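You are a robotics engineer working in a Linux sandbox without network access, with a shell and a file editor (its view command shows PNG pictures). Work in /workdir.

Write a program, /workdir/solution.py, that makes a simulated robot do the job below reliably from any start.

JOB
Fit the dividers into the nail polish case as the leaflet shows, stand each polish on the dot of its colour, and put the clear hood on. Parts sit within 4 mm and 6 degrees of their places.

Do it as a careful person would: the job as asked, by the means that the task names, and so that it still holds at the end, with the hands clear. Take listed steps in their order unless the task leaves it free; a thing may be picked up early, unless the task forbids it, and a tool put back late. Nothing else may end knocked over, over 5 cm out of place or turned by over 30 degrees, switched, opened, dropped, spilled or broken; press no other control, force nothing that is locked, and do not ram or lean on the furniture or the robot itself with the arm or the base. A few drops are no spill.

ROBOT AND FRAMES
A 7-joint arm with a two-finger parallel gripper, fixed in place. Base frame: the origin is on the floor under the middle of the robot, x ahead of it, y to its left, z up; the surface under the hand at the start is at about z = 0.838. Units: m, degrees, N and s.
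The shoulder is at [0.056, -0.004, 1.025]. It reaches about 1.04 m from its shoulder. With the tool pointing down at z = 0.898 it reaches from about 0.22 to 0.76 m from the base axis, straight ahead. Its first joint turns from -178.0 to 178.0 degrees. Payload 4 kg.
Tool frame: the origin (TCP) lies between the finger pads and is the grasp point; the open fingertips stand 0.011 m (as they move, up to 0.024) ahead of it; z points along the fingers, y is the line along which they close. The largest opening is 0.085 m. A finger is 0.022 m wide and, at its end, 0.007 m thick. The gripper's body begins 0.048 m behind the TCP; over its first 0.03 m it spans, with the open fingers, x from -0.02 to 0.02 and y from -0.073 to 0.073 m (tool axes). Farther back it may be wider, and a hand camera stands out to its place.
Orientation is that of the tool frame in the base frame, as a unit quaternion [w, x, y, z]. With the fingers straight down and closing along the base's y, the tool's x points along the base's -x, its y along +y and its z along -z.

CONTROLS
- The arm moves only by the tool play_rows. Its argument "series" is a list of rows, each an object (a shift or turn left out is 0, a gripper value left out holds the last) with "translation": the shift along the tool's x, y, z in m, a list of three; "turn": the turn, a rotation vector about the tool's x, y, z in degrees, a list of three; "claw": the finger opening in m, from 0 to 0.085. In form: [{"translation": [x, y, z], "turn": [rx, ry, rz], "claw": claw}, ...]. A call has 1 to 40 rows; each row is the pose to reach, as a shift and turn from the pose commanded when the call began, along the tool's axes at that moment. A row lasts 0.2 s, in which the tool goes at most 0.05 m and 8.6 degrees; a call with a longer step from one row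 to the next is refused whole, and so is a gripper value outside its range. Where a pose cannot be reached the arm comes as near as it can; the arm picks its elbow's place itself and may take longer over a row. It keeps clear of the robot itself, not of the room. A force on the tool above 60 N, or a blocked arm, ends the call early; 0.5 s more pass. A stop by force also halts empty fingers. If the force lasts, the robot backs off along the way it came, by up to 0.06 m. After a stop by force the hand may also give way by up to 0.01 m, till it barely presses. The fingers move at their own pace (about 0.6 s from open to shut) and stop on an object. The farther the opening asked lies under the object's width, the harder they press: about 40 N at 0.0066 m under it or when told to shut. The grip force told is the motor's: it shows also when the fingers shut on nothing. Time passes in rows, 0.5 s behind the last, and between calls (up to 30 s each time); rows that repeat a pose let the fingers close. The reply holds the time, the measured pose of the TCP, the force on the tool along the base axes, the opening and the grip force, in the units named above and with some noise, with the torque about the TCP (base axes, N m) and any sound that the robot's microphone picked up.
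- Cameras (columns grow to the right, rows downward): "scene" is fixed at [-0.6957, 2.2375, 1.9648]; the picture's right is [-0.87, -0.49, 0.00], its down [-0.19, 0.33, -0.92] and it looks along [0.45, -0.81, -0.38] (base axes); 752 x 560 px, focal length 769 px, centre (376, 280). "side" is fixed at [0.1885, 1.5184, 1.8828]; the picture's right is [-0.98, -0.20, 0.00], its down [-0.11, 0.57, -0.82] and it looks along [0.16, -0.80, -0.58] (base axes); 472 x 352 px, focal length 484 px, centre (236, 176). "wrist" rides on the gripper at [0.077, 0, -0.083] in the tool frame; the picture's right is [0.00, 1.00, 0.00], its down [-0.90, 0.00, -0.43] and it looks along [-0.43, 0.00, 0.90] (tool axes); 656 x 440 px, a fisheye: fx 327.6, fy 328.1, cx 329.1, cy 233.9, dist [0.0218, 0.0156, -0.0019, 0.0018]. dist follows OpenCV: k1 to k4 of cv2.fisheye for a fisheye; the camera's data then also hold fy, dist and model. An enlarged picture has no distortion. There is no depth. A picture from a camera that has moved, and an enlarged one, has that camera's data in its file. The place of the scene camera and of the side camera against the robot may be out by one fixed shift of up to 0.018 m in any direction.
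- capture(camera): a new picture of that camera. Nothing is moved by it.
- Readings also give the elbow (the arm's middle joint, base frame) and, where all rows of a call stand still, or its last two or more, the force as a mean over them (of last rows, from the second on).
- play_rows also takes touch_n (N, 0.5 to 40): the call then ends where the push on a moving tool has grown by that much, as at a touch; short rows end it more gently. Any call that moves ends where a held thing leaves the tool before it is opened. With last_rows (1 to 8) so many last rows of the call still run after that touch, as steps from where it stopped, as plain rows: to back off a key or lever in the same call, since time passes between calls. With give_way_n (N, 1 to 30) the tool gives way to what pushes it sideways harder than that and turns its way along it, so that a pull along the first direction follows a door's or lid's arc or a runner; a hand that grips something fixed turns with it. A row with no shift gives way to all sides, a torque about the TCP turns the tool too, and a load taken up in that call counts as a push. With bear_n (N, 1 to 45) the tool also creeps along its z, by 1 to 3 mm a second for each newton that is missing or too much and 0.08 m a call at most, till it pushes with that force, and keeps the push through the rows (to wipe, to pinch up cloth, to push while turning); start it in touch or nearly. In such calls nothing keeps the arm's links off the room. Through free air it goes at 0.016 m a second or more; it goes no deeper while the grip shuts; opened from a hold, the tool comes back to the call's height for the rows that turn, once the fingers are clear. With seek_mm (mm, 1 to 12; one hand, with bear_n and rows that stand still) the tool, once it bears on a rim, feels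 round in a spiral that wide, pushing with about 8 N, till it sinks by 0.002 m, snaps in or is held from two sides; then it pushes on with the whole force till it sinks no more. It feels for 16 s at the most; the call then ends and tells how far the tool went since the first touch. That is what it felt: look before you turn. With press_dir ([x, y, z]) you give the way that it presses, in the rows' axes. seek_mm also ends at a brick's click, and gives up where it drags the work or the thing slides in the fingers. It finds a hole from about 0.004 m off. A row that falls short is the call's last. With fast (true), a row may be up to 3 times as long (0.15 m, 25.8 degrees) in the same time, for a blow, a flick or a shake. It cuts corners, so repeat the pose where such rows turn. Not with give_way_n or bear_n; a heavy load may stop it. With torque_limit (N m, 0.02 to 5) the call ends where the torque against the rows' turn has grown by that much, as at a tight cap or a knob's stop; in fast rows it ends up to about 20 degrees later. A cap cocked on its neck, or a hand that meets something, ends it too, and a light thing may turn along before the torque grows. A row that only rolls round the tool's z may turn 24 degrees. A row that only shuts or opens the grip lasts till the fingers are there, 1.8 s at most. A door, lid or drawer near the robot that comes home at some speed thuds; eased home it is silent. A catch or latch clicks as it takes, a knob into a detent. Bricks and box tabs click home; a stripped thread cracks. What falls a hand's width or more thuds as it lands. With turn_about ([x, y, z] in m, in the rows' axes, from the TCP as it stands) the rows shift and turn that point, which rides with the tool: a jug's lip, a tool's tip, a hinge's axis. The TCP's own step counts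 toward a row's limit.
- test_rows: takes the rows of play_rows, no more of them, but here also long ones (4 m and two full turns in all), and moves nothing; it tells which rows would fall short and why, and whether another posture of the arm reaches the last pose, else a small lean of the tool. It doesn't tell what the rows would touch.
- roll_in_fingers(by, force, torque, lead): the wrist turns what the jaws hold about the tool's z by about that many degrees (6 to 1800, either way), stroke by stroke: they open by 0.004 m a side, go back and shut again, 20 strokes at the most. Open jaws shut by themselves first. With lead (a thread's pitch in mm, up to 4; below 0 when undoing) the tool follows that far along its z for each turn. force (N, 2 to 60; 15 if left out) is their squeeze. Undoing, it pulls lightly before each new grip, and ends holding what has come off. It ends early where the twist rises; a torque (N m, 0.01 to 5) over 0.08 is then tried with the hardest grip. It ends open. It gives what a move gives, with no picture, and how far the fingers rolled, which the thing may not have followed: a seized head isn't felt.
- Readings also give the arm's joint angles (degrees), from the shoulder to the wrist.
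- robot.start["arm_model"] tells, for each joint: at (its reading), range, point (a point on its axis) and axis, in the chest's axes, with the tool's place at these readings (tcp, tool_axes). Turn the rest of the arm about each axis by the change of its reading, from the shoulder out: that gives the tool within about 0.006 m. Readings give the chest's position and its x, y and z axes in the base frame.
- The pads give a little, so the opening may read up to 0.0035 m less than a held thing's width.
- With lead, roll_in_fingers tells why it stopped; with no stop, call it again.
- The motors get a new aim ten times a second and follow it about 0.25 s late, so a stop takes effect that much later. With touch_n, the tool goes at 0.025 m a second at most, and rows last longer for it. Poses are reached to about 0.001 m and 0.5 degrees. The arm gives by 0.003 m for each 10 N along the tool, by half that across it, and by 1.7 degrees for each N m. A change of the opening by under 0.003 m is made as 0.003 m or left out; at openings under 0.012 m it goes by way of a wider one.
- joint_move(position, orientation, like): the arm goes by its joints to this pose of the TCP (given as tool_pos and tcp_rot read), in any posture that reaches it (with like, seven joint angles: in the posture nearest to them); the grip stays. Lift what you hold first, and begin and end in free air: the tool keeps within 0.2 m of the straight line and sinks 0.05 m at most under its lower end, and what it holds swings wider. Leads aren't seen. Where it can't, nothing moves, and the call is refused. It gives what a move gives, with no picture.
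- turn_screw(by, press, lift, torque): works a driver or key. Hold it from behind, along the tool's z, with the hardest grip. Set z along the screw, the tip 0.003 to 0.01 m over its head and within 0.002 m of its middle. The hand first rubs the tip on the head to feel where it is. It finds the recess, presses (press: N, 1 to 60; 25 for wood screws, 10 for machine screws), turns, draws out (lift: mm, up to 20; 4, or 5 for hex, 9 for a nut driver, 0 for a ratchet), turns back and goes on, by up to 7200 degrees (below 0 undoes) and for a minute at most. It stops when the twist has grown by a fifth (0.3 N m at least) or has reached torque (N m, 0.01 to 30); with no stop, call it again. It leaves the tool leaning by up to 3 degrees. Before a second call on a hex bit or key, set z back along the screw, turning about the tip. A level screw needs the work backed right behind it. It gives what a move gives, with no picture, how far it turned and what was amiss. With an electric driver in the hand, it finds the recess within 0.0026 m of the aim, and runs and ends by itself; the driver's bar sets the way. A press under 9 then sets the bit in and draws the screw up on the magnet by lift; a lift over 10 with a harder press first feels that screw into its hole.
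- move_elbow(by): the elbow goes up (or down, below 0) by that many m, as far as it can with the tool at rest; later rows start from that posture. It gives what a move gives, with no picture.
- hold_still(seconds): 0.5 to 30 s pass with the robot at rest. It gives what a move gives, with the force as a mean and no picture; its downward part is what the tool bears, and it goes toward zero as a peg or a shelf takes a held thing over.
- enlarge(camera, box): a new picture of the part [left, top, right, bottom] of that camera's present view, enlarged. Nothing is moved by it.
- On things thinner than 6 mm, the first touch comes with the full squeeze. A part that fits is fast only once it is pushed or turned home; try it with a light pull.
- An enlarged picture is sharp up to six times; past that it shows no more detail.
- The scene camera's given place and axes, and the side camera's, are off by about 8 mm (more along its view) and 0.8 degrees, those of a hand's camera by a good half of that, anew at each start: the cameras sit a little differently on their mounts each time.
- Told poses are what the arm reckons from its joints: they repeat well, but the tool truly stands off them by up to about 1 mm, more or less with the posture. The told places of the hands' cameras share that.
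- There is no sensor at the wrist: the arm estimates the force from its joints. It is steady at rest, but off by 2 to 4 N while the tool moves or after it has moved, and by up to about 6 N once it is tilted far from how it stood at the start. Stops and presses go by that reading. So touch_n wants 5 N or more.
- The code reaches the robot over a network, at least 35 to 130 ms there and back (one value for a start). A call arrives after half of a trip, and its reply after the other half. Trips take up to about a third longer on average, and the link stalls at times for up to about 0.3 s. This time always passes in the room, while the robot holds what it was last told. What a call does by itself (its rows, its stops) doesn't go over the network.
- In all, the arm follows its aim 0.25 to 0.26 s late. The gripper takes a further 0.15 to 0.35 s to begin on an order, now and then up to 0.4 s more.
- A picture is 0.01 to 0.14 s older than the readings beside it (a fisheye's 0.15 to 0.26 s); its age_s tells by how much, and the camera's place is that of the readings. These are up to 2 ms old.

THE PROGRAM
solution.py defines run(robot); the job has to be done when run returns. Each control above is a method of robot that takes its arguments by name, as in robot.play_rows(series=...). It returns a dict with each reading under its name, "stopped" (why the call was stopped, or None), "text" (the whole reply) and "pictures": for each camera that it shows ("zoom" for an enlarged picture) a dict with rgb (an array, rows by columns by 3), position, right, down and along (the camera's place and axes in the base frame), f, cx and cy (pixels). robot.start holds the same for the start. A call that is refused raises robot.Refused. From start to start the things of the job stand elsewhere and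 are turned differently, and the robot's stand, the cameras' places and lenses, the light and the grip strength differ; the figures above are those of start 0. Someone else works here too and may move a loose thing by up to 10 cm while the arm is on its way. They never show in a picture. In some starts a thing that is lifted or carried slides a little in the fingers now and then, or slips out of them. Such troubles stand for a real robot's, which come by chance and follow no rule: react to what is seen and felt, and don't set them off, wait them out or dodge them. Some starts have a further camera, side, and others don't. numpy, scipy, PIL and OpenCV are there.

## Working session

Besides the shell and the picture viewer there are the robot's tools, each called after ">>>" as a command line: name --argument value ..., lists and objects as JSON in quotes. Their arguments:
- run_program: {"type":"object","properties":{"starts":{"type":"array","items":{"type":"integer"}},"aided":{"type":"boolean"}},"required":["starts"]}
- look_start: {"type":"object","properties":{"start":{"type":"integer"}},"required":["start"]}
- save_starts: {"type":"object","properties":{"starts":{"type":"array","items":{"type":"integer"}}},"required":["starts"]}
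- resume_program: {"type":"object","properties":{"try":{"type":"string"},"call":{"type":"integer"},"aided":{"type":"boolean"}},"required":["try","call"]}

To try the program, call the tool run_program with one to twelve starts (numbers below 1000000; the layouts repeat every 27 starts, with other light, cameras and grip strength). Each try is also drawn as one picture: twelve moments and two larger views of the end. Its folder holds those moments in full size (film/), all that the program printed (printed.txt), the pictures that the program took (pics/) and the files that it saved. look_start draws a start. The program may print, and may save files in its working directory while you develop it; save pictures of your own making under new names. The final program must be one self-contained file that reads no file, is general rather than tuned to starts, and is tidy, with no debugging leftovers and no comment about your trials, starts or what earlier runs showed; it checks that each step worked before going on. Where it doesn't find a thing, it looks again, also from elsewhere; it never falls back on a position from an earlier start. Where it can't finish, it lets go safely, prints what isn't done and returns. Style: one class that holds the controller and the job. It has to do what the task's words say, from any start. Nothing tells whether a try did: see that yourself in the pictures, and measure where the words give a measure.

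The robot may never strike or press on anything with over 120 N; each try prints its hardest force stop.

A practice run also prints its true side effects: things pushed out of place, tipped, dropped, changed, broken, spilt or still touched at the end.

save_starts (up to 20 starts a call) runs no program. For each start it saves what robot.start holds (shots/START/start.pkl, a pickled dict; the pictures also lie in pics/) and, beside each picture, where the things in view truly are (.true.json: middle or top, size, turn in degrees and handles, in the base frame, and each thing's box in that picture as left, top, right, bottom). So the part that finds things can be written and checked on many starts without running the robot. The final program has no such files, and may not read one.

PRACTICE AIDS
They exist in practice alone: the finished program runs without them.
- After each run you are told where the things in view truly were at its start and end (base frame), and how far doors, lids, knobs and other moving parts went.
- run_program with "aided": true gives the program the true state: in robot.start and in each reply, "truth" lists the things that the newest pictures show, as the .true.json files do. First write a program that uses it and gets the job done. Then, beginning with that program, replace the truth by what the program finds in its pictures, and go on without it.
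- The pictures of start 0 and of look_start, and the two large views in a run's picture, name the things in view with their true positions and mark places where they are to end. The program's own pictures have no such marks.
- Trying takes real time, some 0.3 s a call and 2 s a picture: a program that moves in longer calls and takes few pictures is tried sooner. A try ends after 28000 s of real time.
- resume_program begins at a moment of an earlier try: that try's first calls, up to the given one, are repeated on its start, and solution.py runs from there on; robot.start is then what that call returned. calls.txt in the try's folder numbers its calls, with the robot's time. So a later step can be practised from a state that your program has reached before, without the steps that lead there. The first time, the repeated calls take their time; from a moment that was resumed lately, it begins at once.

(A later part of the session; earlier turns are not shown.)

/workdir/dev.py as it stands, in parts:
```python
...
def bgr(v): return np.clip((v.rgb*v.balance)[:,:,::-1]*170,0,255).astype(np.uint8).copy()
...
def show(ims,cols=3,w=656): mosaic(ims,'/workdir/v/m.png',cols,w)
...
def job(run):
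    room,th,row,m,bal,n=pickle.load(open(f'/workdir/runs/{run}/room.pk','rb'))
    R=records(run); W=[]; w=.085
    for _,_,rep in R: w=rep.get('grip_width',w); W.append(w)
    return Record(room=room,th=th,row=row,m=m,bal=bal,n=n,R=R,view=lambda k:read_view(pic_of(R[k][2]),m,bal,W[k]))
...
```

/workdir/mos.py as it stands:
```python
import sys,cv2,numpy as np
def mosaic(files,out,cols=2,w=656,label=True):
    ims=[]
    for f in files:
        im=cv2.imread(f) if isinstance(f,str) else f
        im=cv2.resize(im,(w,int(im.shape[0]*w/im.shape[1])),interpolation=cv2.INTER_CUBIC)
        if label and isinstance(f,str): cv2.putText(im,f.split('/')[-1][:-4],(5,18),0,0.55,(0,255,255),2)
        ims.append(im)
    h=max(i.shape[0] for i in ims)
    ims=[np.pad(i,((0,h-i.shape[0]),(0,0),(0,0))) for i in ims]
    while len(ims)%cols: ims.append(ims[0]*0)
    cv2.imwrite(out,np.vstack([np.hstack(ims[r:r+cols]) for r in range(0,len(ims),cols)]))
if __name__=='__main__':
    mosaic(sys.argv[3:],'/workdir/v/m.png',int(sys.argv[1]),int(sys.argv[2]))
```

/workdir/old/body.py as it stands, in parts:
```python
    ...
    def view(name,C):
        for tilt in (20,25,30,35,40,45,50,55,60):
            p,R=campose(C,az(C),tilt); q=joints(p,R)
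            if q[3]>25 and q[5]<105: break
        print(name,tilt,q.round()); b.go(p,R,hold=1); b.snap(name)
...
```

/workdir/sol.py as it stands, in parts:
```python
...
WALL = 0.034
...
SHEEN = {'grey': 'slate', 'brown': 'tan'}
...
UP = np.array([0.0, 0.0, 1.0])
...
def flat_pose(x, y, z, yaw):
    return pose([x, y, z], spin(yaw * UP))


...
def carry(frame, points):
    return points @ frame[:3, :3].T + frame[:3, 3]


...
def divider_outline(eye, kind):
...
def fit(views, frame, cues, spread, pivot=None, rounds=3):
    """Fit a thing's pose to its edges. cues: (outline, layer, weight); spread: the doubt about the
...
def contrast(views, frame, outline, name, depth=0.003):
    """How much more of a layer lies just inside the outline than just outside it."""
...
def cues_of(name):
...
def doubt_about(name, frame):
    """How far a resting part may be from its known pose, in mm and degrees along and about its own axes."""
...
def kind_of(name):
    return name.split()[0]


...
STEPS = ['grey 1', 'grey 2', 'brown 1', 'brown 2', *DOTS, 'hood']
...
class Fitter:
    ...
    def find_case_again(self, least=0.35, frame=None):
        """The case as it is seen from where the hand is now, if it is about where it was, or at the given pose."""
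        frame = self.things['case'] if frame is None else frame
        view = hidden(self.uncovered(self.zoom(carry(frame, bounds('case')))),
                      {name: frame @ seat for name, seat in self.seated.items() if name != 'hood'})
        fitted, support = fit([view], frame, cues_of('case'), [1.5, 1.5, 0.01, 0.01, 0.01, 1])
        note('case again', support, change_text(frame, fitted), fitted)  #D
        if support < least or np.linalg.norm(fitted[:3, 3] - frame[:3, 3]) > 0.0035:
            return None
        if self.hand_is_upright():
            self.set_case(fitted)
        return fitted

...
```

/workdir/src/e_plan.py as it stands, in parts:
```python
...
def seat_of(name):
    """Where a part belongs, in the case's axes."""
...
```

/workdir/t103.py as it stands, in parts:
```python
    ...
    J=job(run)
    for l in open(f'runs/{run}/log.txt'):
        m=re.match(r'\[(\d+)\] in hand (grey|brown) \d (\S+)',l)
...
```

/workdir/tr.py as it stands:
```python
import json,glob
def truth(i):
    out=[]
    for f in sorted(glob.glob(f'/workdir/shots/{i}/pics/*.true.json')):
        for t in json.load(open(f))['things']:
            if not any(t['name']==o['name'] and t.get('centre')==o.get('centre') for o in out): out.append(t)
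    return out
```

```bash
cd /workdir && cat src/c_find.py
```

```text
# ------------------------------------------------------------------ finding things

def ranked(found):
    """Pairs of a score and a pose, the best first."""
    return sorted(found, key=lambda item: -item[0])


def patch(half, count, middle=(0.0, 0.0)):
    xs, ys = (np.linspace(-h, h, n) + m for h, n, m in zip(half, count, middle))
    return corners(xs, ys, (0.0,))[:, :2]


def border(half, count=5):
    points = patch(half, (count, count))
    return points[np.any(abs(points) >= np.array(half) - 1e-9, axis=1)]


def outline_of(name):
    if name in DOTS:
        return polish_outline
    if name in LENGTH:
        return lambda eye: divider_outline(eye, name)
    return hood_outline if name == 'hood' else case_outline


def cues_of(name):
    outline = outline_of(name)
    if name in DOTS:
        return [(outline, name, 1.0), (outline, 'edges', 0.6)] + [(collar_outline, 'edges', 1.0)] * (name == 'white')
    if name == 'hood':
        return [(outline, 'tint', 1.0), (outline, 'edges', 0.4), (knob_outline, 'edges', 0.6)]
    return [(outline, 'edges', 1.0)] + [(dots_outline, 'light', 1.0)] * (name == 'case')


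def edge_on_cues(kind):
    """Cues to a divider that is seen edge-on. A brown one's far end shows by its colour, a grey one's near end by its lightness."""
    end, name = (3, 'brown') if kind == 'brown' else (0, 'light')
    return [(outline_of(kind), 'edges', 0.3), (lambda eye: divider_ends(eye, kind), 'edges', 5.0),
            (lambda eye: divider_ends(eye, kind)[[end]], name, 5.0)]


def likeness(views, frame, kind, depth=0.003):
    """How well a part's colour fills its outline. As much else is white, the gold collar helps to tell the white bottle."""
    collar = ramp(contrast(views, frame, collar_outline, 'brass', 0.0015), 0.0, 0.15) if kind == 'white' else 0.0
    return contrast(views, frame, outline_of(kind), SHEEN.get(kind, kind), depth) * (1 + collar)


def nearest_views(views, point, count):
    showing = [view for view in views if sample(view.clear, project(view, point[None]))[0] > 0.99]
    return sorted(showing, key=lambda view: np.linalg.norm(view.place - point))[:count]


def find_case(views, centre, reach, seated=()):
    pattern = [(colour, FLOOR + 0.034 * (colour in seated), PITCH * np.array([DOTS[colour]]), 0.1) for colour in DOTS]
    pattern += [('white', FLOOR + WALL, border(RIM - 0.002), 0.5), ('dark', FLOOR + WALL, border(RIM - 0.002), -0.3),
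                ('dark', FLOOR, border(BASE - 0.003), 0.3), ('dark', FLOOR, patch(PITCH * 1.5, (4, 4)) * 0.9, 0.3)]
    found = []
    for score, x, y, yaw in scan(views, pattern, centre, reach, np.radians(np.arange(0, 360, 3)), 2, 0.003):
        guess = flat_pose(x, y, FLOOR, yaw)
        inside = {name: guess @ seat_of(name) for name in seated if name != 'hood'}
        frame, support = fit([hidden(view, inside) for view in nearest_views(views, guess[:3, 3], 4)], guess,
                             cues_of('case'), [3, 3, 0.01, 0.01, 0.01, 2.5])
        found.append((score * support, frame))
    return ranked(found)


def find_row(views, case):
    """A frame on the middle line of the polishes' board, level with the case, with y away from the robot."""
    pattern = [('wood', BOARD, border((0.135, 0.075), 7), 1.0), ('wood', BOARD, patch((0.1, 0.04), (5, 3)), 1.0),
               ('wood', BOARD, border((0.155, 0.095), 7), -1.0)]
    _, x, y, yaw = scan(views, pattern, case[:3, 3], 0.4, np.radians(np.arange(0, 180, 3)), 1, 0.006)[0]
    row = flat_pose(x, y, COUNTER, yaw + np.pi * (heading(yaw + np.pi / 2) @ (case[:3, 3] - SHOULDER) < 0))
    return shifted(row, row[:3, 0] * (row[:3, 0] @ (case[:3, 3] - row[:3, 3])))


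def fit_hood(views, frame, spreads):
    for spread in spreads:
        frame, support = fit(views, frame, cues_of('hood'), spread, nudged(frame, [0, 0, KNOB_TOP, 0, 0, 0]))
    return support * ramp(contrast(views, frame, knob_outline, 'brass', 0.002), -0.3, 0.3), frame


def find_hood(views, centre, reach):
    top, knob = COUNTER + 0.004 + HOOD[2], COUNTER + KNOB_TOP - 0.002
    pattern = [('brass', knob, patch((0.006, 0.006), (3, 3)), 0.6), ('brass', knob, border((0.025, 0.025), 3), -0.6),
               ('tint', top, border(HOOD[:2] - 0.006, 6), 2.0), ('tint', top, border(HOOD[:2] + 0.008, 6), -1.5),
               ('tint', top, patch((0.04, 0.04), (2, 2)), 0.5)]
    found = []
    for _, x, y, yaw in scan(views, pattern, centre, reach, np.radians(np.arange(0, 180, 3)), 5, 0.003):
        near = nearest_views(views, np.array([x, y, top]), 3)
        found.append(ranked(fit_hood(near, flat_pose(x, y, COUNTER + 0.004, yaw + turn), [[4, 4, 4, 0.3, 0.3, 3]])
                            for turn in (0, np.pi / 2))[0])
    return ranked(found)


def find_dividers(views, kind, centre, reach, count):
    half = LENGTH[kind] / 2
    pattern = [(kind, BOARD + height, patch((half - 0.004, 0), (12, 1)), 0.5) for height in (0.02, 0.03)]
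    pattern += [(kind, BOARD + 0.032, patch((half - 0.004, 0.014), (8, 2)), -0.8),
                (kind, BOARD + 0.03, patch((half + 0.006, 0), (2, 1)), -0.2)]
    found = []
    for _, x, y, yaw in scan(views, pattern, centre, reach, np.radians(np.arange(0, 180, 2)), count):
        near = nearest_views(views, np.array([x, y, BOARD]), 3)
        ground = BOARD if plan_map(near, 'wood', carry(flat_pose(x, y, 0, yaw), ring(0 * UP, 0.03, 12)[:, :3]), BOARD).mean() > 0.15 else COUNTER
        frame, support = fit(near, flat_pose(x, y, ground, yaw), cues_of(kind), [4, 3, 0.5, 2, 0.1, 2])
        found.append((support * ramp(contrast(near, frame, outline_of(kind), kind, 0.002), -0.1, 0.4), frame))
    return ranked(found)


def lying_polish(middle, angle, ground=COUNTER):
    """The pose of a bottle that lies with its body's middle at this place, its cap toward the angle."""
    return pose(level(middle, ground + 0.0147) - MIDDLE[2] * heading(angle), along(heading(angle)))


def settled(kind, frame):
    """A part's pose made exact where it nearly lies, or a bottle nearly stands, on the counter, a board or the case's floor."""
    middle = carry(frame, MIDDLE)
    for ground in (COUNTER, BOARD, FLOOR):
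        if kind in LENGTH:
            if abs(frame[2, 1]) > 0.99 and abs(middle[2] - PLATE / 2 - ground) < 0.0025:
                long_side, face = heading(azimuth(frame[:3, 0])), np.sign(frame[2, 1]) * UP
                axes = np.column_stack([long_side, face, np.cross(long_side, face)])
                return pose(level(middle, ground + PLATE / 2) - axes @ MIDDLE, axes)
        elif tilt_of(frame) < 6 and abs(frame[2, 3] - ground) < 0.0039:
            return flat_pose(*(middle + 0.02 * frame[:3, 2])[:2], ground, 0.0)
        elif abs(tilt_of(frame) - 90) < 7 and abs(middle[2] - 0.0147 - ground) < 0.004:
            return lying_polish(middle, azimuth(frame[:3, 2]), ground)
    return frame if kind in LENGTH else pose(frame[:3, 3], along(frame[:3, 2]))


def has_fallen(name, frame):
    """Whether a part is a divider that stands neither in the rack, nor in the case, nor on the counter."""
    return kind_of(name) in LENGTH and (tilt_of(frame) > 3 or frame[2, 3] > FLOOR + 0.002)


def doubt_about(name, frame):
    """How far a resting part may be from its known pose, in mm and degrees along and about its own axes."""
    if has_fallen(name, frame):
        return [1.5, 0.5, 1.5, 0.05, 1.5, 0.05] if abs(frame[2, 1]) > 0.9999 else [1.5, 1.5, 1.5, 3, 1.5, 1.5]
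    if name not in DOTS:
        return [3, 3, 0.3, 0.1, 0.1, 2] if name == 'hood' else [0.7, 2, 0.05, 1, 0.05, 1.5]
    if tilt_of(frame) < 1:
        return [3, 3, 0.05, 0.01, 0.01, 0.01]
    return [3, 0.3, 4, 0.3, 5, 0.01] if abs(tilt_of(frame) - 90) < 0.1 else [2, 2, 2, 4, 4, 0.01]


def circle(radius, count=8):
    return ring(np.zeros(3), radius, count)[:, :2]


def polish_at(views, colour, spot, ground):
    """The best (score, pose) of a bottle that stands, leans or lies near the spot."""
    standing = [(colour, ground + 0.016, patch((0.008, 0.008), (3, 3)), 1.0), (colour, ground + 0.016, circle(0.026), -1.0),
                (colour, ground + 0.06, circle(0.003, 4), 0.7), (colour, ground + 0.06, circle(0.02), -0.7)]
    lying = [(colour, ground + 0.015, points, weight) for points, weight in (
        (patch((0.011, 0.01), (3, 3)), 1.0), (patch((0.013, 0.003), (4, 2), (0.038, 0)), 0.8),
        (patch((0.012, 0.022), (3, 2)), -0.7), (patch((0.012, 0.015), (3, 2), (0.04, 0)), -0.7),
        (patch((0.044, 0.005), (2, 3), (0.02, 0)), -0.4))]
    if colour == 'white':
        lying.append(('brass', ground + 0.02, patch((0, 0.004), (1, 3), (0.0215, 0)), 4.0))

    def judged(guess, spread):
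        frame, support = fit(views, guess, cues_of(colour), spread)
        return support * likeness(views, frame, colour), frame

    _, x, y, _ = scan(views, standing, spot, 0.03, [0.0], 1)[0]
    found = [judged(flat_pose(x, y, ground, 0.0), [3, 3, 4, 0.01, 0.01, 0.01])]
    _, x, y, yaw = scan(views, lying, spot, 0.03, np.radians(np.arange(0, 360, 10)), 1)[0]
    found.append(judged(lying_polish([x, y], yaw, ground), [3, 4, 3, 0.5, 7, 0.01]))
    tipped = [nudged(found[1][1], [0, 0.02 * pitch - 0.006, 0, pitch, 0, 0]) for pitch in (-0.33, 0.33)]
    leaning = [judged(frame, [3, 3, 3, 10, 10, 0.01]) for frame in [frame for _, frame in found] + tipped]
    return ranked(found + [(0.8 * score, frame) for score, frame in leaning])[0]


def find_polish(views, colour, centre, reach, others, ground=COUNTER + 0.004):
    step = 0.003
    grid = plan_grid(centre[:2] - reach - 0.03, centre[:2] + reach + 0.03, step)
    paint = blur(plan_map(views, colour, grid, ground + 0.016), 0.005 / step)
    wide = cv2.morphologyEx(paint, cv2.MORPH_OPEN, cv2.getStructuringElement(cv2.MORPH_ELLIPSE, (17, 17)))
    blobs = paint - wide
    for name, frame in others.items():
        half = bounds(name).max(0)[:2] + 0.01 * (name not in DOTS)
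        blobs *= np.any(abs(carry(np.linalg.inv(frame), grid + frame[2, 3] * UP)[..., :2]) > half, -1) | (name in DOTS)
    blobs = blur(blobs, 0.005 / step)[10:-10, 10:-10]
    spots = [level(grid[j + 10, i + 10], ground + 0.016) for j, i in peaks(blobs, 12 if colour == 'white' else 4, int(0.04 / step))
             if blobs[j, i] > max(0.25 * blobs.max(), 0.03)]
    return ranked(polish_at(near, colour, spot, ground) for spot in spots if (near := nearest_views(views, spot, 6)))


def painted(view, kind, points):
    """Above 0 where the view shows a fallen part's colour at the points, below 0 where it shows another."""
    pixels = project(view, points)
    return (sample(layer(view, SHEEN.get(kind, kind)), pixels) - 0.35) * sample(view.clear, pixels)


def overlap(views, kind, middles, axes):
    """For each pose of a part: how much of its silhouette lies on its colour, less how much does not."""
    total = 0.0
    for low, high, radius in solids(kind):
        size = high - low + 1.7 * radius
        spans = [np.linspace(-0.5, 0.5, 2 * min(int(side / 0.012), 8) + 3)[1::2] * side for side in size]
        points = middles[:, None] + ((low + high) / 2 - MIDDLE + corners(*spans)) @ np.swapaxes(axes, 1, 2)
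        for view in views:
            area = abs(np.einsum('nij,ni->nj', axes, unit(view.place - middles))) @ (size.prod() / size)
            total += np.sqrt(area) * painted(view, kind, points).mean(1)
    return total


def guess_fallen(views, kind, centre, reach):
    """Rough poses, the best first, of a divider or bottle that may lie any way round near the centre."""
    random = np.random.default_rng(0)
    middles = level(centre, COUNTER) + random.uniform([-reach, -reach, 0.0], [reach, reach, 0.09], (30000, 3))
    paint = sum(painted(view, kind, middles) + 0.35 for view in views) * random.uniform(0.6, 1, len(middles))
    middles = middles[np.argsort(-paint)[:1500]].repeat(4, 0)
    angles = random.uniform(-np.pi, np.pi, (len(middles), 3)) * [1, 0.1 if kind in LENGTH else 0.5, 1]
    axes = Rotation.from_euler('ZYX', angles).as_matrix()
    merit = overlap(views, kind, middles, axes)
    for step, count in zip(0.8 ** np.arange(12), [80] * 3 + [30] * 9):
        parents = np.argsort(-merit)[:count].repeat(30)
        sway = step * random.standard_normal((len(parents), 6)) * random.uniform(0, 1, (len(parents), 1))
        sway[::30] = 0
        middles = middles[parents] + 0.012 * sway[:, :3]
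        axes = axes[parents] @ Rotation.from_rotvec(sway[:, 3:] * ([0.7, 0.25, 0.25] if kind in LENGTH else 0.7)).as_matrix()
        merit = overlap(views, kind, middles, axes) - (middles[:, 2] < COUNTER)
        best = 30 * np.arange(count) + merit.reshape(count, 30).argmax(1)
        middles, axes, merit = middles[best], axes[best], merit[best]
    kept = []
    for k in np.argsort(-merit):
        if all(np.linalg.norm(middles[k] - middles[other]) > 0.008 for other in kept):
            kept.append(k)
    return [pose(middles[k] - axes[k] @ MIDDLE, axes[k]) for k in kept[:4]]


def improved(found, judged, shaken, retries):
    """The best (score, pose) after more fits that start from the best poses so far, shaken at random."""
    random = np.random.default_rng(0)
    for _ in range(retries):
        _, frame = ranked(found)[random.integers(min(len(found), 3))]
        found.append(judged(shaken(frame, random.standard_normal(8))))
    return ranked(found)[0]


def find_fallen(views, kind, centre, reach, others, retries=40):
    """The best (score, pose) of a divider or bottle in any pose near the centre, also upright in a cell of the case.
    It has to rest on the counter, a board, the rack or one of the other things."""
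    masked = [hidden(view, {name: frame for name, frame in others.items() if kind_of(name) == kind}, 0.003) for view in views]
    balls, widest_gap, found = thing_balls(kind), 0.025 if kind in LENGTH else 0.013, []

    def colour_of(frame):
        """A divider's flat face may lose its colour in a glare, so that its best views count most."""
        if kind not in LENGTH:
            return likeness(masked, frame, kind, 0.002)
        return 1.1 * np.sqrt(np.mean([max(likeness([view], frame, kind, 0.002), 0.0) ** 2 for view in masked]))

    def judged(frame, spreads=([3, 3, 3, 7, 4, 3], [1, 1, 1, 2, 1, 1])):
        for spread in spreads:
            frame, support = fit(views, frame, cues_of(kind), spread, frame @ pose(MIDDLE, np.eye(3)))
        points = carry(frame, balls[:, :3])
        gap = (np.min([points[:, 2] - COUNTER] + [distance_to(*other, points) for other in others.items()], 0) - balls[:, 3]).min()
        return support * colour_of(frame) * ramp(gap, -0.01, -0.005) * ramp(gap, widest_gap + 0.005, widest_gap), frame

    def flipped(frame):
        return nudged(frame, [0, 0, WALL, np.pi, 0, 0]) if kind in LENGTH else frame

    def shaken(frame, by):
        frame = flipped(frame) if by[7] > 0.4 else frame
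        return shifted(nudged(frame, by[:6] * [0.006, 0.002, 0.002, 0.2, 0.08, 0.02]), 0.008 * by[6] * UP)

    guesses = guess_fallen(masked, kind, centre, reach)
    if kind in LENGTH:
        guesses += [flipped(guess) for guess in guesses] + [frame for _, frame in find_dividers(masked, kind, centre, reach, 2)]
    else:
        guesses += [frame for _, frame in find_polish(masked, kind, centre, reach, others)[:2]]
        if np.linalg.norm(others['case'][:2, 3] - centre[:2]) < reach:
            found = [judged(others['case'] @ seat_of(cell), [[3, 3, 0.05, 0.01, 0.01, 0.01]]) for cell in DOTS]
    return improved([(1.5 * score, frame) for score, frame in found] + [judged(guess) for guess in guesses], judged, shaken, retries)


def find_leaning_hood(views, guess):
    """The best (score, pose) of the hood near a guess, also where it leans on something."""
    knob = pose(KNOB_TOP * UP, np.eye(3))

    def judged(frame):
        return fit_hood(views, frame, [[5, 5, 6, 4, 4, 4], [1.5, 1.5, 2, 1, 1, 1]])

    def shaken(frame, by):
        return nudged(frame @ knob, by[:6] * [0.008, 0.008, 0.015, 0.15, 0.15, 0.1]) @ np.linalg.inv(knob)

    return improved([judged(nudged(guess, [0, 0, lift, 0, 0, turn])) for lift in (0.0, 0.03) for turn in (0.0, np.pi / 2)], judged, shaken, 60)


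def slid_divider(view, kind, frame, pivot):
    """Of all poses that a divider can take by sliding and swinging between the pads, the one whose short edges fit best."""
    sides, *ends = edge_on_cues(kind)
    frame, _ = fit([view], frame, [sides], [0.01, 0.3, 0.01, 0.2, 0.01, 0.3], pivot)
    x, z, swing = corners(np.arange(-28, 29) * 0.00025, np.arange(-36, 21) * 0.0005, np.radians(np.arange(-28, 29) * 0.5)).T
    merit = -0.12 * np.log1p((x / 0.0008) ** 2 + (z / 0.003) ** 2 + (swing / 0.02) ** 2)
    places, turns = carry(pivot, np.column_stack([x, 0 * x, z])), Rotation.from_rotvec(np.outer(swing, pivot[:3, 1]))
    for outline, name, _ in ends:
        for point, tangent, out in outline(eye_of(view, frame)).reshape(-1, 3, 1, 3):
            pixel, ahead, outside = project(view, carry(frame, np.stack([point, point + tangent, point + 0.001 * out])))
            normal = unit(outside - pixel)
            strength = edge_strength(view, name, pixel, ahead - pixel, normal, 120)[0]
            pixels = project(view, places + turns.apply(carry(frame, point[0]) - pivot[:3, 3]))
            borne = np.interp((pixels - pixel) @ normal[0], np.arange(-120, 121), strength / (strength + 0.05))
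            merit += np.where(sample(view.clear, pixels) > 0.99, borne, 0.4)
    k = np.argmax(merit)
    return nudged(pivot, [x[k], 0, z[k], 0, swing[k], 0]) @ np.linalg.inv(pivot) @ frame


def find_held(view, name, frame, width):
    """The pose of a part in the fingers, where it may have slid down or swung, and how well that is borne out."""
    kind, across, clear = kind_of(name), view.tool[:3, 1], view.clear.copy()
    gap = project(view, carry(view.tool, corners((-0.085, 0.03), (-width / 2 - 0.0004, width / 2 + 0.0004), (-0.005, 0.03))))
    cv2.fillConvexPoly(clear, cv2.convexHull(gap.round().astype(np.int32)), 1)
    view, ahead = Record(**{**vars(view), 'clear': clear}), unit(np.cross(across, UP))
    pivot = pose(carry(view.tool, (reach_of_tips(width) - 0.01) * UP), np.column_stack([ahead, across, np.cross(ahead, across)]))
    if width == PLATE:
        return fit([view], slid_divider(view, kind, frame, pivot), edge_on_cues(kind), [0.4, 0.3, 1, 0.2, 0.5, 0.3], pivot)
    cues = [(polish_outline, 'edges', 1.0), (collar_outline, 'edges', 1.0)] if kind in DOTS else cues_of(kind)
    spread = [0.8, 0.3, 4, 0.2, 3, 3] if name == 'hood' else [0.8, 0.3, 4, 0.2, 1.5, 0.3]
    found = [fit([view], shifted(frame, -drop * UP), cues, spread, pivot) for drop in (0.0, 0.008, 0.014)]
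    for swing in np.radians([-20, -10, 10, 20] if kind in DOTS else []):
        guess = nudged(pivot, [0, 0, 0, 0, swing, 0]) @ np.linalg.inv(pivot) @ frame
        fitted, support = fit([view], guess, cues, [4, 0.3, 4, 0.2, 3, 0.3], pivot)
        found.append((fitted, support - 0.1))
    best = max(found, key=lambda item: item[1])
    return best if best[1] > found[0][1] + 0.1 else found[0]
```

```bash
cd /workdir && for r in runs/035_* runs/037_*; do echo -n "$r: "; grep -E "again (grey|brown)|SEAT (grey|brown)" $r/log.txt | awk '/again/{last=$3 $4 ":" substr($5,1,4)} /SEAT/{printf "%s ", last}' | tr ' ' '\n' | grep brown | tr '\n' ' ' | sed 's/brown//g' | cut -c1-150; echo; done; grep -n "again grey 1\|SEAT grey" runs/034_start192/log.txt | cut -c1-160 | head; ls runs | awk -F_ '{print $1}' | uniq | tr '\n' ' '; df -h /workdir | tail -1
```

```text
runs/035_start111: 1:0.83 1:0.85 1:0.64 1:0.78 2:0.81 

runs/035_start182: 1:0.71 1:0.72 2:0.77 

runs/035_start196: 1:0.80 1:0.80 2:0.82 1:0.78 2:0.80 

runs/035_start197: 1:0.82 1:0.80 1:0.84 1:0.81 1:0.81 1:0.8 2:0.81 1:0.83 2:0.78 

runs/035_start198: 1:0.69 1:0.70 2:0.71 

runs/035_start199: 1:0.83 1:0.83 2:0.83 1:0.83 2:0.86 

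runs/035_start200: 1:0.82 1:0.81 1:0.81 1:0.80 2:0.84 

runs/035_start201: 1:0.70 1:0.74 1:0.72 2:0.77 

runs/037_start210: 1:0.76 1:0.77 1:0.78 2:0.80 

runs/037_start211: 1:0.71 1:0.66 1:0.65 2:0.59 

runs/037_start212: 1:0.80 1:0.78 2:0.77 

runs/037_start213: 1:0.78 1:0.81 1:0.77 2:0.79 

runs/037_start214: 1:0.75 1:0.69 2:0.77 

runs/037_start215: 1:0.83 1:0.84 1:0.82 2:0.83 

runs/037_start216: 1:0.68 1:0.53 2:0.49 

runs/037_start217: 1:0.80 1:0.79 1:0.79 2:0.83 

87:[74] again grey 1 0.9406 1.0 d[-0.  -1.8  0. ] r[-0.7 -0.  -0.1] [438.6 308.5 846. ] yaw 50.4 tilt [-0.8 -0.9]
173:[140] again grey 1 0.8596 1.0 d[ 0.1 -1.3 -0. ] r[ 0.1  0.  -0.5] [434.6 305.7 846.1] yaw 53.0 tilt [0.5 0.7]
207:[170] again grey 1 0.6581 1.0 d[-0.   1.2  0. ] r[ 0.2 -0.  -0.3] [382.6 449.3 850. ] yaw -43.5 tilt [ 0.2 -0.1]
208:[170] SEAT grey 1 1.1684
231:[188] SEAT grey 2 0.7875
003 004 005 006 007 008 009 010 011 012 013 014 015 016 017 018 019 020 021 024 025 026 027 028 029 030 034 035 036 037 /dev/vda        252G   12G   70G  15% /
```

```bash
cd /workdir && cat src/d_room.py
```

```text
# ------------------------------------------------------------------ free space

def foot_points(view, z):
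    """Where each pixel's ray meets the plane at z."""
    rows, columns = view.clear.shape
    x, y = np.meshgrid((np.arange(columns) - view.cx) / view.fx, (np.arange(rows) - view.cy) / view.fy)
    depth = np.ones_like(x)
    if view.dist is not None:
        angle = radius = np.maximum(np.hypot(x, y), 1e-9)
        for _ in range(4):
            angle = radius / np.polyval([*view.dist[::-1], 1.0], angle ** 2)
        depth = radius / np.tan(angle)
    rays = np.stack([x, y, depth], -1) @ view.axes.T
    return view.place[:2] + rays[..., :2] * (z - view.place[2]) / np.minimum(rays[..., 2:], -1e-3)


def counter_grid(row, step):
    return carry(row, plan_grid((-0.66, -0.36), (0.66, 0.3), step)).astype(np.float32) * np.float32([1, 1, 0])


def grid_index(grid, points):
    steps = (np.array([grid[0, -1], grid[-1, 0]]) - grid[0, 0]) / (np.array(grid.shape[1::-1])[:, None] - 1)
    return (points[..., :2] - grid[0, 0, :2]) @ np.linalg.inv(steps[:, :2])


def grid_lookup(image, grid, points):
    return sample(image, grid_index(grid, points))


def tidied(mask, operation, size):
    return cv2.morphologyEx(mask.astype(np.uint8), operation, np.ones((size, size), np.uint8)) > 0


def mark_ground(views, row):
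    """Mark where each view shows the bare counter: there its grain agrees with that in another view."""
    grid = counter_grid(row, 0.0015)
    grains = []
    for view in views:
        pixels = project(view, grid + COUNTER * UP)
        flat = sample(blur(layer(view, 'edges')[..., 0], view.fx / 700), pixels)
        grain = blur(flat, 0.7) - blur(flat, 2.5)
        grain /= np.sqrt(blur(grain * grain, 2.0)) + 0.004
        dx, dy = cv2.Sobel(grain, -1, 1, 0), cv2.Sobel(grain, -1, 0, 1)
        xx, xy, yy = blur(dx * dx, 3.0), blur(dx * dy, 3.0), blur(dy * dy, 3.0)
        grains.append(grain * (np.hypot(xx - yy, 2 * xy) < 0.85 * (xx + yy)) * (sample(view.clear, pixels) > 0.99))
    for view, grain in zip(views, grains):
        match = np.zeros_like(grain)
        for other, other_grain in zip(views, grains):
            if np.linalg.norm(view.place - other.place) > 0.03:
                match = np.maximum(match, blur(grain * other_grain, 3.0))
        bare = tidied(tidied(match > 0.4, cv2.MORPH_OPEN, 7), cv2.MORPH_CLOSE, 7)
        plain = ramp(hsv_of(view)[1], 0.35, 0.25)
        view.ground, view.token = grid_lookup(bare, grid, foot_points(view, COUNTER)) * plain > 0.5, object()


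def bare_counter(view, row):
    """Where a view shows the counter. Where its grain is burnt out, the gaps between the marked patches
    and the stretch in front of the case count as well."""
    ground = layer(view, 'ground') > 0.5
    aside, back = np.moveaxis((foot_points(view, COUNTER) - row[:2, 3]) @ row[:2, :2], -1, 0)
    burnt = (blur(view.rgb, 2).max(-1) > 245) & (hsv_of(view)[1] < 0.3) & (view.balance.min() < 1 / 250)
    return ground | burnt & (tidied(ground, cv2.MORPH_CLOSE, 71) | (abs(aside - 0.05) < 0.35) & (back < -0.05))


def kind_of(name):
    return name.split()[0]


def solids(name):
    """A thing as boxes (low, high, 0) and rounded rods (end, end, radius) in its own axes."""
    kind = kind_of(name)
    if kind in DOTS:
        return [(0.011 * UP, 0.021 * UP, 0.0155), (0.035 * UP, 0.066 * UP, 0.0085)]
    if kind in LENGTH:
        half = np.array([LENGTH[kind], PLATE]) / 2
        return [(level(-half, 0.0), level(half, WALL), 0)]
    if kind == 'hood':
        return [(level(-HOOD, 0.0), HOOD, 0), (HOOD[2] * UP, (KNOB_TOP - 0.008) * UP, KNOB + 0.001)]
    if kind == 'rack':
        return [(np.array([x - 0.005, -0.008, 0.0]), np.array([x + 0.005, 0.008, 0.012]), 0) for x in (-0.04, 0.04)]
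    if kind == 'bump':
        return [(np.array([-0.011, -0.004, 0.0]), np.array([0.011, 0.004, 0.003]), 0)]
    inner = RIM - PLATE
    walls = [(-RIM, [-inner[0], RIM[1]]), ([inner[0], -RIM[1]], RIM), (-RIM, [RIM[0], -inner[1]]), ([-RIM[0], inner[1]], RIM)]
    return [(level(-BASE, -0.012), level(BASE, 0.0), 0)] + [(level(a, 0.0), level(b, WALL), 0) for a, b in walls]


def distance_to(name, frame, points):
    local, gaps = carry(np.linalg.inv(frame), points), []
    for low, high, radius in solids(name):
        beyond = np.maximum(low - local, local - high)
        gaps.append(np.linalg.norm(np.maximum(beyond, 0), axis=-1) + np.minimum(beyond.max(-1), 0) - radius)
    return np.min(gaps, 0)


def bounds(name, margin=0.0):
    parts = solids(name)
    low, high = np.min([a - r for a, _, r in parts], 0), np.max([b + r for _, b, r in parts], 0)
    return corners(*zip(low - margin, high + margin))


def hidden(view, things, margin=0.001):
    """The view without the parts of it that these things cover."""
    clear = view.clear.copy()
    for name, frame in things.items():
        for low, high, radius in solids(name):
            pixels = project(view, carry(frame, corners(*zip(low - radius - margin, high + radius + margin))))
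            cv2.fillConvexPoly(clear, cv2.convexHull(np.clip(pixels, -2e4, 2e4).astype(np.int32)), 0)
    return Record(**{**vars(view), 'clear': clear})


def thing_balls(name):
    """A thing as balls (x, y, z, radius) in its own axes."""
    balls = []
    for low, high, radius in solids(name):
        spans = [np.linspace(a, b, 1 + int((b - a) / 0.03) + (b - a > 0.005)) if radius else
                 np.linspace(a + 0.002, b - 0.002, 1 + int((b - a) / 0.025)) for a, b in zip(low, high)]
        balls += [[*point, radius or 0.002] for point in corners(*spans)]
    return np.array(balls)


def hand_balls(opening):
    """The gripper, its camera and the wrist as balls (x, y, z, radius) in the tool's axes."""
    y, tip = opening / 2, reach_of_tips(opening)
    pivot = np.array([0.007, y + 0.0255, tip - 0.051, 0.008])
    knee = np.array([0.008, 0.0555 + 0.08 * opening, -0.064 - 0.28 * opening, 0.009])
    quarter = [[0.0095, y + 0.0015, tip - 0.0015, 0.0015], [0.0095, y + 0.006, tip - 0.0015, 0.0015],
               *([0.006, y + 0.003 + back / 7, tip - back, 0.005] for back in np.arange(0.006, 0.04, 0.008)),
               [0.005, y + 0.013, tip - 0.043, 0.008], [0.012, y + 0.007, tip - 0.046, 0.008],
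               pivot, (pivot + knee) / 2, knee, [0.012, 0.02, -0.072, 0.014]]
    middle = [[0, 0.014, -0.098, 0.03], [0.082, 0.008, -0.094, 0.024], [0.062, 0.024, -0.165, 0.027]]
    single = [[0.05, 0, -0.112, 0.02], [-0.043, 0, -0.107, 0.023],
              *([0, 0, -back, 0.045] for back in (0.135, 0.17, 0.21, 0.26, 0.31))]
    return np.vstack([np.array(quarter) * [i, j, 1, 1] for i in (-1, 1) for j in (-1, 1)]
                     + [np.array(middle) * [1, j, 1, 1] for j in (-1, 1)] + [single])


def new_room(row):
    """An unexplored map of the space over the counter. Its near side and its top count as free."""
    step = 0.006
    grid = counter_grid(row, step)
    heights = COUNTER + step * np.arange(2, 54)
    back = (grid - row[:3, 3]) @ row[:3, 1]
    near = (back < -0.19) | (np.linalg.norm(grid[..., :2] - SHOULDER[:2], axis=-1) < 0.36)
    return Record(row=row, step=step, grid=grid, heights=heights, free=near | (back < 0.17) & (heights[:, None, None] > 1.125),
                  wall=back > 0.17, counter=np.zeros(near.shape, bool), board=np.zeros(near.shape, bool), gaps=None, fixed={})


def carve(room, views, things):
    """Free the space through which the views see the counter, a board or a thing of the job."""
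    grid = room.grid
    boards = plan_map(views, 'wood', grid, BOARD) > 0.35
    for name, frame in things.items():
        if abs(frame[2, 3] - BOARD) < 0.002 and tilt_of(frame) < 5:
            boards |= distance_to(name, frame, grid + (BOARD + 0.015) * UP) < 0.008
    room.board |= tidied(tidied(tidied(boards, cv2.MORPH_OPEN, 3), cv2.MORPH_CLOSE, 9), cv2.MORPH_OPEN, 9)
    for view in views:
        bare = bare_counter(view, room.row)
        room.counter |= sample(bare, project(view, grid + COUNTER * UP)) > 0.5
        lowest = np.where(bare, COUNTER, 9).astype(np.float32)
        lowest[(layer(view, 'wood') > 0.25) & (grid_lookup(room.board, grid, foot_points(view, BOARD)) > 0.5)] = COUNTER
        for name, frame in things.items():
            box = carry(frame, bounds(name))
            inside = np.zeros(lowest.shape, np.uint8)
            cv2.fillConvexPoly(inside, cv2.convexHull(np.clip(project(view, box), -2e4, 2e4).astype(np.int32)), 1)
            inside = (inside > 0) & (layer(view, name) > 0.5 if name in DOTS else True)
            lowest[inside] = np.minimum(lowest[inside], box[:, 2].max())
        lowest[view.clear < 0.5] = 9
        lowest = cv2.morphologyEx(lowest, cv2.MORPH_OPEN, np.ones((5, 5), np.uint8))
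        for k, z in enumerate(room.heights):
            room.free[k] |= sample(9 - lowest, project(view, grid + z * UP)) > 9 - z
    room.free[room.heights < 0.96] |= room.board
    for name, frame in things.items():
        spot = np.linalg.norm(grid[..., :2] - frame[:2, 3], axis=-1) < 0.14
        points = grid[spot] + room.heights[:, None, None] * UP
        local, box = carry(np.linalg.inv(frame), points), bounds(name, 0.02)
        room.free[:, spot] |= (distance_to(name, frame, points) < 0.014 if name in DOTS or tilt_of(frame) > 5
                               else np.all((local > box[0]) & (local < box[-1] + UP), -1))
    solid = np.array([tidied(~free, cv2.MORPH_OPEN, 3 if z > COUNTER + 0.04 else 1) for z, free in zip(room.heights, room.free)])
    for k in np.nonzero(room.heights > 1.03)[0]:
        solid[k] &= tidied(solid[k - 1], cv2.MORPH_DILATE, 1 + 2 * (k % 2)) | room.wall
    labels, _ = ndimage.label(solid)
    solid &= (np.bincount(labels.ravel()) > 60)[labels]
    room.gaps = room.step * (ndimage.distance_transform_edt(~solid) - ndimage.distance_transform_edt(solid)).astype(np.float32)


def room_at(room, things, tools, balls):
    """For each pose, the room that its balls have. Surfaces that are known well count as farther off than they are."""
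    points = np.swapaxes(tools[:, :3, :3] @ balls[:, :3].T + tools[:, :3, 3:], 1, 2)
    radii = np.broadcast_to(balls[:, 3], points.shape[:2])
    gap = 5 * (points[..., 2] - radii - COUNTER)
    if room is not None:
        index = [(points[..., 2] - room.heights[0]) / room.step, *np.moveaxis(grid_index(room.grid, points), -1, 0)[::-1]]
        gap = np.minimum(gap - 5 * (BOARD - COUNTER) * (grid_lookup(room.board, room.grid, points) > 0.3),
                         ndimage.map_coordinates(room.gaps, index, order=1, mode='nearest') - radii)
        things = {**room.fixed, **things}
    for name, frame in things.items():
        close = np.linalg.norm(points - frame[:3, 3], axis=-1) < (0.14 if name in DOTS else 0.2)
        gap[close] = np.minimum(gap[close], 1.7 * (distance_to(name, frame, points[close]) - radii[close]))
    return gap.min(1)


def free_spots(room, things, frame, name, count):
    """Shifts that bring a thing to the barest stretches of the counter within easy reach, the nearer the better."""
    bare = tidied(room.counter, cv2.MORPH_CLOSE, 7) & ~room.board & np.all(room.gaps[:12] > 0, 0)
    for other, place in things.items():
        hull = grid_index(room.grid, carry(place, bounds(other)))
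        bare = cv2.fillConvexPoly(bare.astype(np.uint8), cv2.convexHull(hull.round().astype(np.int32)), 0) > 0
    margins = ndimage.distance_transform_edt(np.pad(bare, 1))[1:-1, 1:-1] * room.step
    spots = room.grid[::2, ::2]
    foot = carry(frame, corners(*np.linspace(bounds(name)[0], bounds(name)[-1], 4).T)) - frame[:3, 3]
    margin = grid_lookup(margins, room.grid, spots[:, :, None] + foot).min(-1)
    merit = (np.minimum(margin, 0.07) - 0.3 * np.maximum(abs(np.linalg.norm((spots - SHOULDER)[..., :2], axis=-1) - 0.47) - 0.08, 0)
             - 0.05 * np.linalg.norm((spots - frame[:3, 3])[..., :2], axis=-1))
    merit[margin < 0.015] = -1
    return [level(spots[j, i] - frame[:3, 3], 0.0) for j, i in peaks(merit, count, 7) if merit[j, i] > -1]
```

```bash
cd /workdir && cat > t110.py <<'E'
from dev import *
import re
def top(kind):
    def f(eye):
        e=divider_outline(eye,kind); return e[e[:,2]>WALL-1e-4]
    return f
def vis(kind):
    def f(eye):
        e=divider_outline(eye,kind); return e[e[:,2]>WALL/2]
    return f
ims=[]
for run in sys.argv[1:]:
    J=job(run); L=open(f'runs/{run}/log.txt').read().split('\n')
    for i,l in enumerate(L):
        if 'case again' in l and ' again grey 1' in L[i+1] and 'SEAT' in L[i+2]:
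            n=int(l[1:l.index(']')]); m=re.search(r'\] \[\s*(\S+)\s+(\S+)\s+(\S+)\s*\] yaw (\S+)',l[l.index(' r['):])
            case=flat_pose(*[float(m.group(k))/1e3 for k in (1,2,3)],np.radians(float(m.group(4))))
            Z=[k for k in range(n-8,n+1) if J.R[k][0]=='enlarge'][-3:-1]
            V=[J.view(k) for k in Z]
            out=[]
            for name in STEPS[:4]:
                f=case@seat_of(name); k=kind_of(name)
                a,s=fit(V,f,cues_of(k),doubt_about(name,f))
                b,t=fit(V,f,[(top(k),'edges',1.)],[0.7,0.6,0.05,1,0.05,0.6])
                out.append('%.2f/%.2f/%.2f(%.1f)'%(s,t,contrast(V,b,top(k),SHEEN[k],0.001),1e3*np.linalg.norm(carry(b,WALL*UP)-carry(f,WALL*UP))))
            print(run[-3:],n,*out)
            last=V
    ims+= [bgr(v) for v in last]
    del J
show(ims[:6],3,500)
E
OMP_NUM_THREADS=1 python3 t110.py 037_start216 037_start211 035_start182 035_start111 037_start210 037_start214 035_start198
```

```text
216 139 0.81/0.83/0.35(0.2) 0.19/0.08/0.01(1.7) 0.22/0.12/-0.00(0.9) 0.20/0.18/0.01(0.6)
216 188 0.83/0.87/0.41(0.3) 0.18/0.14/0.01(0.2) 0.22/0.13/-0.00(1.0) 0.26/0.20/0.02(0.6)
216 227 0.75/0.76/0.45(0.1) 0.73/0.73/0.36(0.1) 0.20/0.19/-0.01(0.5) 0.22/0.20/0.03(0.2)
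216 275 0.84/0.84/0.45(0.3) 0.80/0.84/0.41(0.2) 0.21/0.17/0.00(0.6) 0.20/0.21/0.02(0.5)
216 314 0.76/0.72/0.53(0.1) 0.85/0.70/0.42(0.2) 0.68/0.76/0.19(0.6) 0.21/0.21/0.02(0.5)
216 351 0.68/0.64/0.54(0.2) 0.81/0.64/0.40(0.1) 0.53/0.53/0.16(0.2) 0.50/0.50/0.37(0.0)
216 403 0.72/0.67/0.53(0.1) 0.72/0.64/0.39(0.0) 0.67/0.76/0.17(0.2) 0.75/0.82/0.33(0.2)
216 547 0.72/0.69/0.53(0.2) 0.83/0.64/0.38(0.2) 0.66/0.72/0.17(0.1) 0.71/0.77/0.33(0.3)
216 678 0.73/0.74/0.53(0.2) 0.71/0.66/0.40(0.3) 0.66/0.75/0.17(0.3) 0.75/0.84/0.32(0.4)
211 80 0.80/0.82/0.37(0.6) 0.20/0.11/-0.01(1.5) 0.27/0.19/-0.00(0.2) 0.22/0.19/0.01(0.6)
211 129 0.78/0.76/0.34(0.6) 0.21/0.13/0.00(1.3) 0.27/0.20/0.00(0.3) 0.25/0.20/0.01(0.3)
211 162 0.78/0.73/0.41(0.4) 0.77/0.74/0.32(0.2) 0.24/0.22/0.00(0.3) 0.25/0.22/0.01(0.3)
211 209 0.76/0.82/0.34(0.7) 0.77/0.82/0.38(0.4) 0.27/0.27/0.00(0.2) 0.25/0.22/0.00(0.2)
211 269 0.77/0.79/0.40(0.6) 0.76/0.80/0.36(0.4) 0.27/0.23/0.01(0.3) 0.30/0.20/0.01(0.2)
211 321 0.72/0.75/0.35(0.2) 0.73/0.73/0.35(0.2) 0.72/0.74/0.21(0.7) 0.25/0.24/-0.00(0.5)
211 386 0.71/0.77/0.39(0.2) 0.68/0.66/0.31(0.1) 0.66/0.60/0.20(0.8) 0.28/0.23/0.01(0.8)
211 419 0.71/0.74/0.43(0.1) 0.68/0.65/0.34(0.2) 0.65/0.57/0.20(0.6) 0.59/0.64/0.33(0.0)
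182 130 0.82/0.93/0.04(0.3) 0.17/0.11/0.01(1.5) 0.25/0.10/0.01(0.8) 0.20/0.19/0.02(0.6)
182 151 0.83/0.92/0.05(0.2) 0.86/0.89/0.17(0.2) 0.24/0.16/0.00(0.6) 0.20/0.23/0.02(0.5)
182 172 0.82/0.92/0.16(0.1) 0.86/0.91/0.24(0.2) 0.72/0.77/0.19(0.0) 0.25/0.25/0.02(0.7)
182 209 0.81/0.94/0.17(0.2) 0.86/0.91/0.22(0.2) 0.73/0.81/0.19(0.1) 0.79/0.91/0.29(0.1)
111 126 0.89/0.94/0.06(0.6) 0.20/0.12/0.01(1.1) 0.22/0.14/0.01(0.8) 0.26/0.19/0.02(0.4)
111 147 0.90/0.92/0.11(0.4) 0.93/0.92/0.14(0.1) 0.25/0.20/-0.00(1.1) 0.26/0.21/0.01(0.4)
111 175 0.87/0.91/0.14(0.3) 0.92/0.92/0.16(0.3) 0.83/0.86/0.13(0.6) 0.25/0.19/0.00(0.0)
111 234 0.88/0.93/0.15(0.2) 0.92/0.93/0.16(0.1) 0.85/0.87/0.21(0.5) 0.27/0.19/0.01(0.1)
111 348 0.73/0.74/0.16(0.2) 0.86/0.77/0.15(0.3) 0.63/0.57/0.20(1.2) 0.28/0.20/0.01(0.6)
111 415 0.79/0.93/0.19(0.7) 0.88/0.93/0.17(0.5) 0.78/0.77/0.18(0.6) 0.81/0.83/0.25(0.8)
210 149 0.86/0.93/0.37(0.3) 0.23/0.18/0.01(0.8) 0.25/0.19/0.01(0.4) 0.32/0.25/0.00(0.3)
210 198 0.85/0.90/0.35(0.3) 0.22/0.15/0.00(0.4) 0.28/0.18/0.00(0.6) 0.27/0.23/0.00(0.2)
210 263 0.85/0.91/0.40(0.3) 0.91/0.93/0.41(0.3) 0.30/0.22/0.00(0.2) 0.32/0.24/0.02(0.1)
210 284 0.84/0.91/0.44(0.4) 0.88/0.93/0.41(0.5) 0.76/0.86/0.29(0.2) 0.28/0.23/0.00(0.4)
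210 348 0.85/0.91/0.42(0.3) 0.88/0.93/0.39(0.3) 0.78/0.88/0.28(0.1) 0.34/0.24/0.01(0.1)
210 382 0.82/0.92/0.46(0.2) 0.85/0.93/0.43(0.3) 0.79/0.87/0.28(0.1) 0.81/0.88/0.37(0.4)
214 140 0.77/0.81/0.37(0.2) 0.18/0.11/-0.01(2.1) 0.16/0.13/-0.01(0.7) 0.17/0.15/0.01(0.3)
214 187 0.82/0.87/0.40(0.2) 0.18/0.10/-0.01(1.9) 0.16/0.14/-0.00(0.8) 0.21/0.15/0.01(0.4)
214 220 0.82/0.85/0.42(0.3) 0.84/0.85/0.34(0.1) 0.23/0.18/0.00(0.7) 0.21/0.21/0.01(0.4)
214 268 0.81/0.85/0.45(0.3) 0.82/0.85/0.38(0.1) 0.27/0.17/0.00(0.7) 0.20/0.20/0.01(0.4)
214 301 0.74/0.79/0.40(0.5) 0.80/0.78/0.40(0.3) 0.77/0.80/0.23(0.2) 0.19/0.19/0.01(0.3)
214 338 0.77/0.73/0.53(0.2) 0.69/0.68/0.34(0.3) 0.69/0.78/0.23(0.1) 0.77/0.83/0.35(0.1)
198 86 0.80/0.88/0.33(0.5) 0.23/0.16/-0.01(2.0) 0.27/0.19/-0.01(1.1) 0.26/0.25/-0.00(0.9)
198 134 0.77/0.83/0.29(0.7) 0.25/0.16/-0.01(2.0) 0.29/0.17/-0.01(1.1) 0.27/0.21/0.00(0.3)
198 185 0.79/0.84/0.37(0.3) 0.79/0.77/0.31(0.5) 0.33/0.19/0.00(1.2) 0.23/0.21/0.00(0.5)
198 206 0.74/0.71/0.47(0.1) 0.72/0.67/0.35(0.1) 0.69/0.77/0.28(0.1) 0.26/0.26/0.01(0.4)
198 243 0.69/0.61/0.45(0.2) 0.63/0.64/0.29(0.5) 0.71/0.75/0.27(0.0) 0.72/0.78/0.39(0.3)
```

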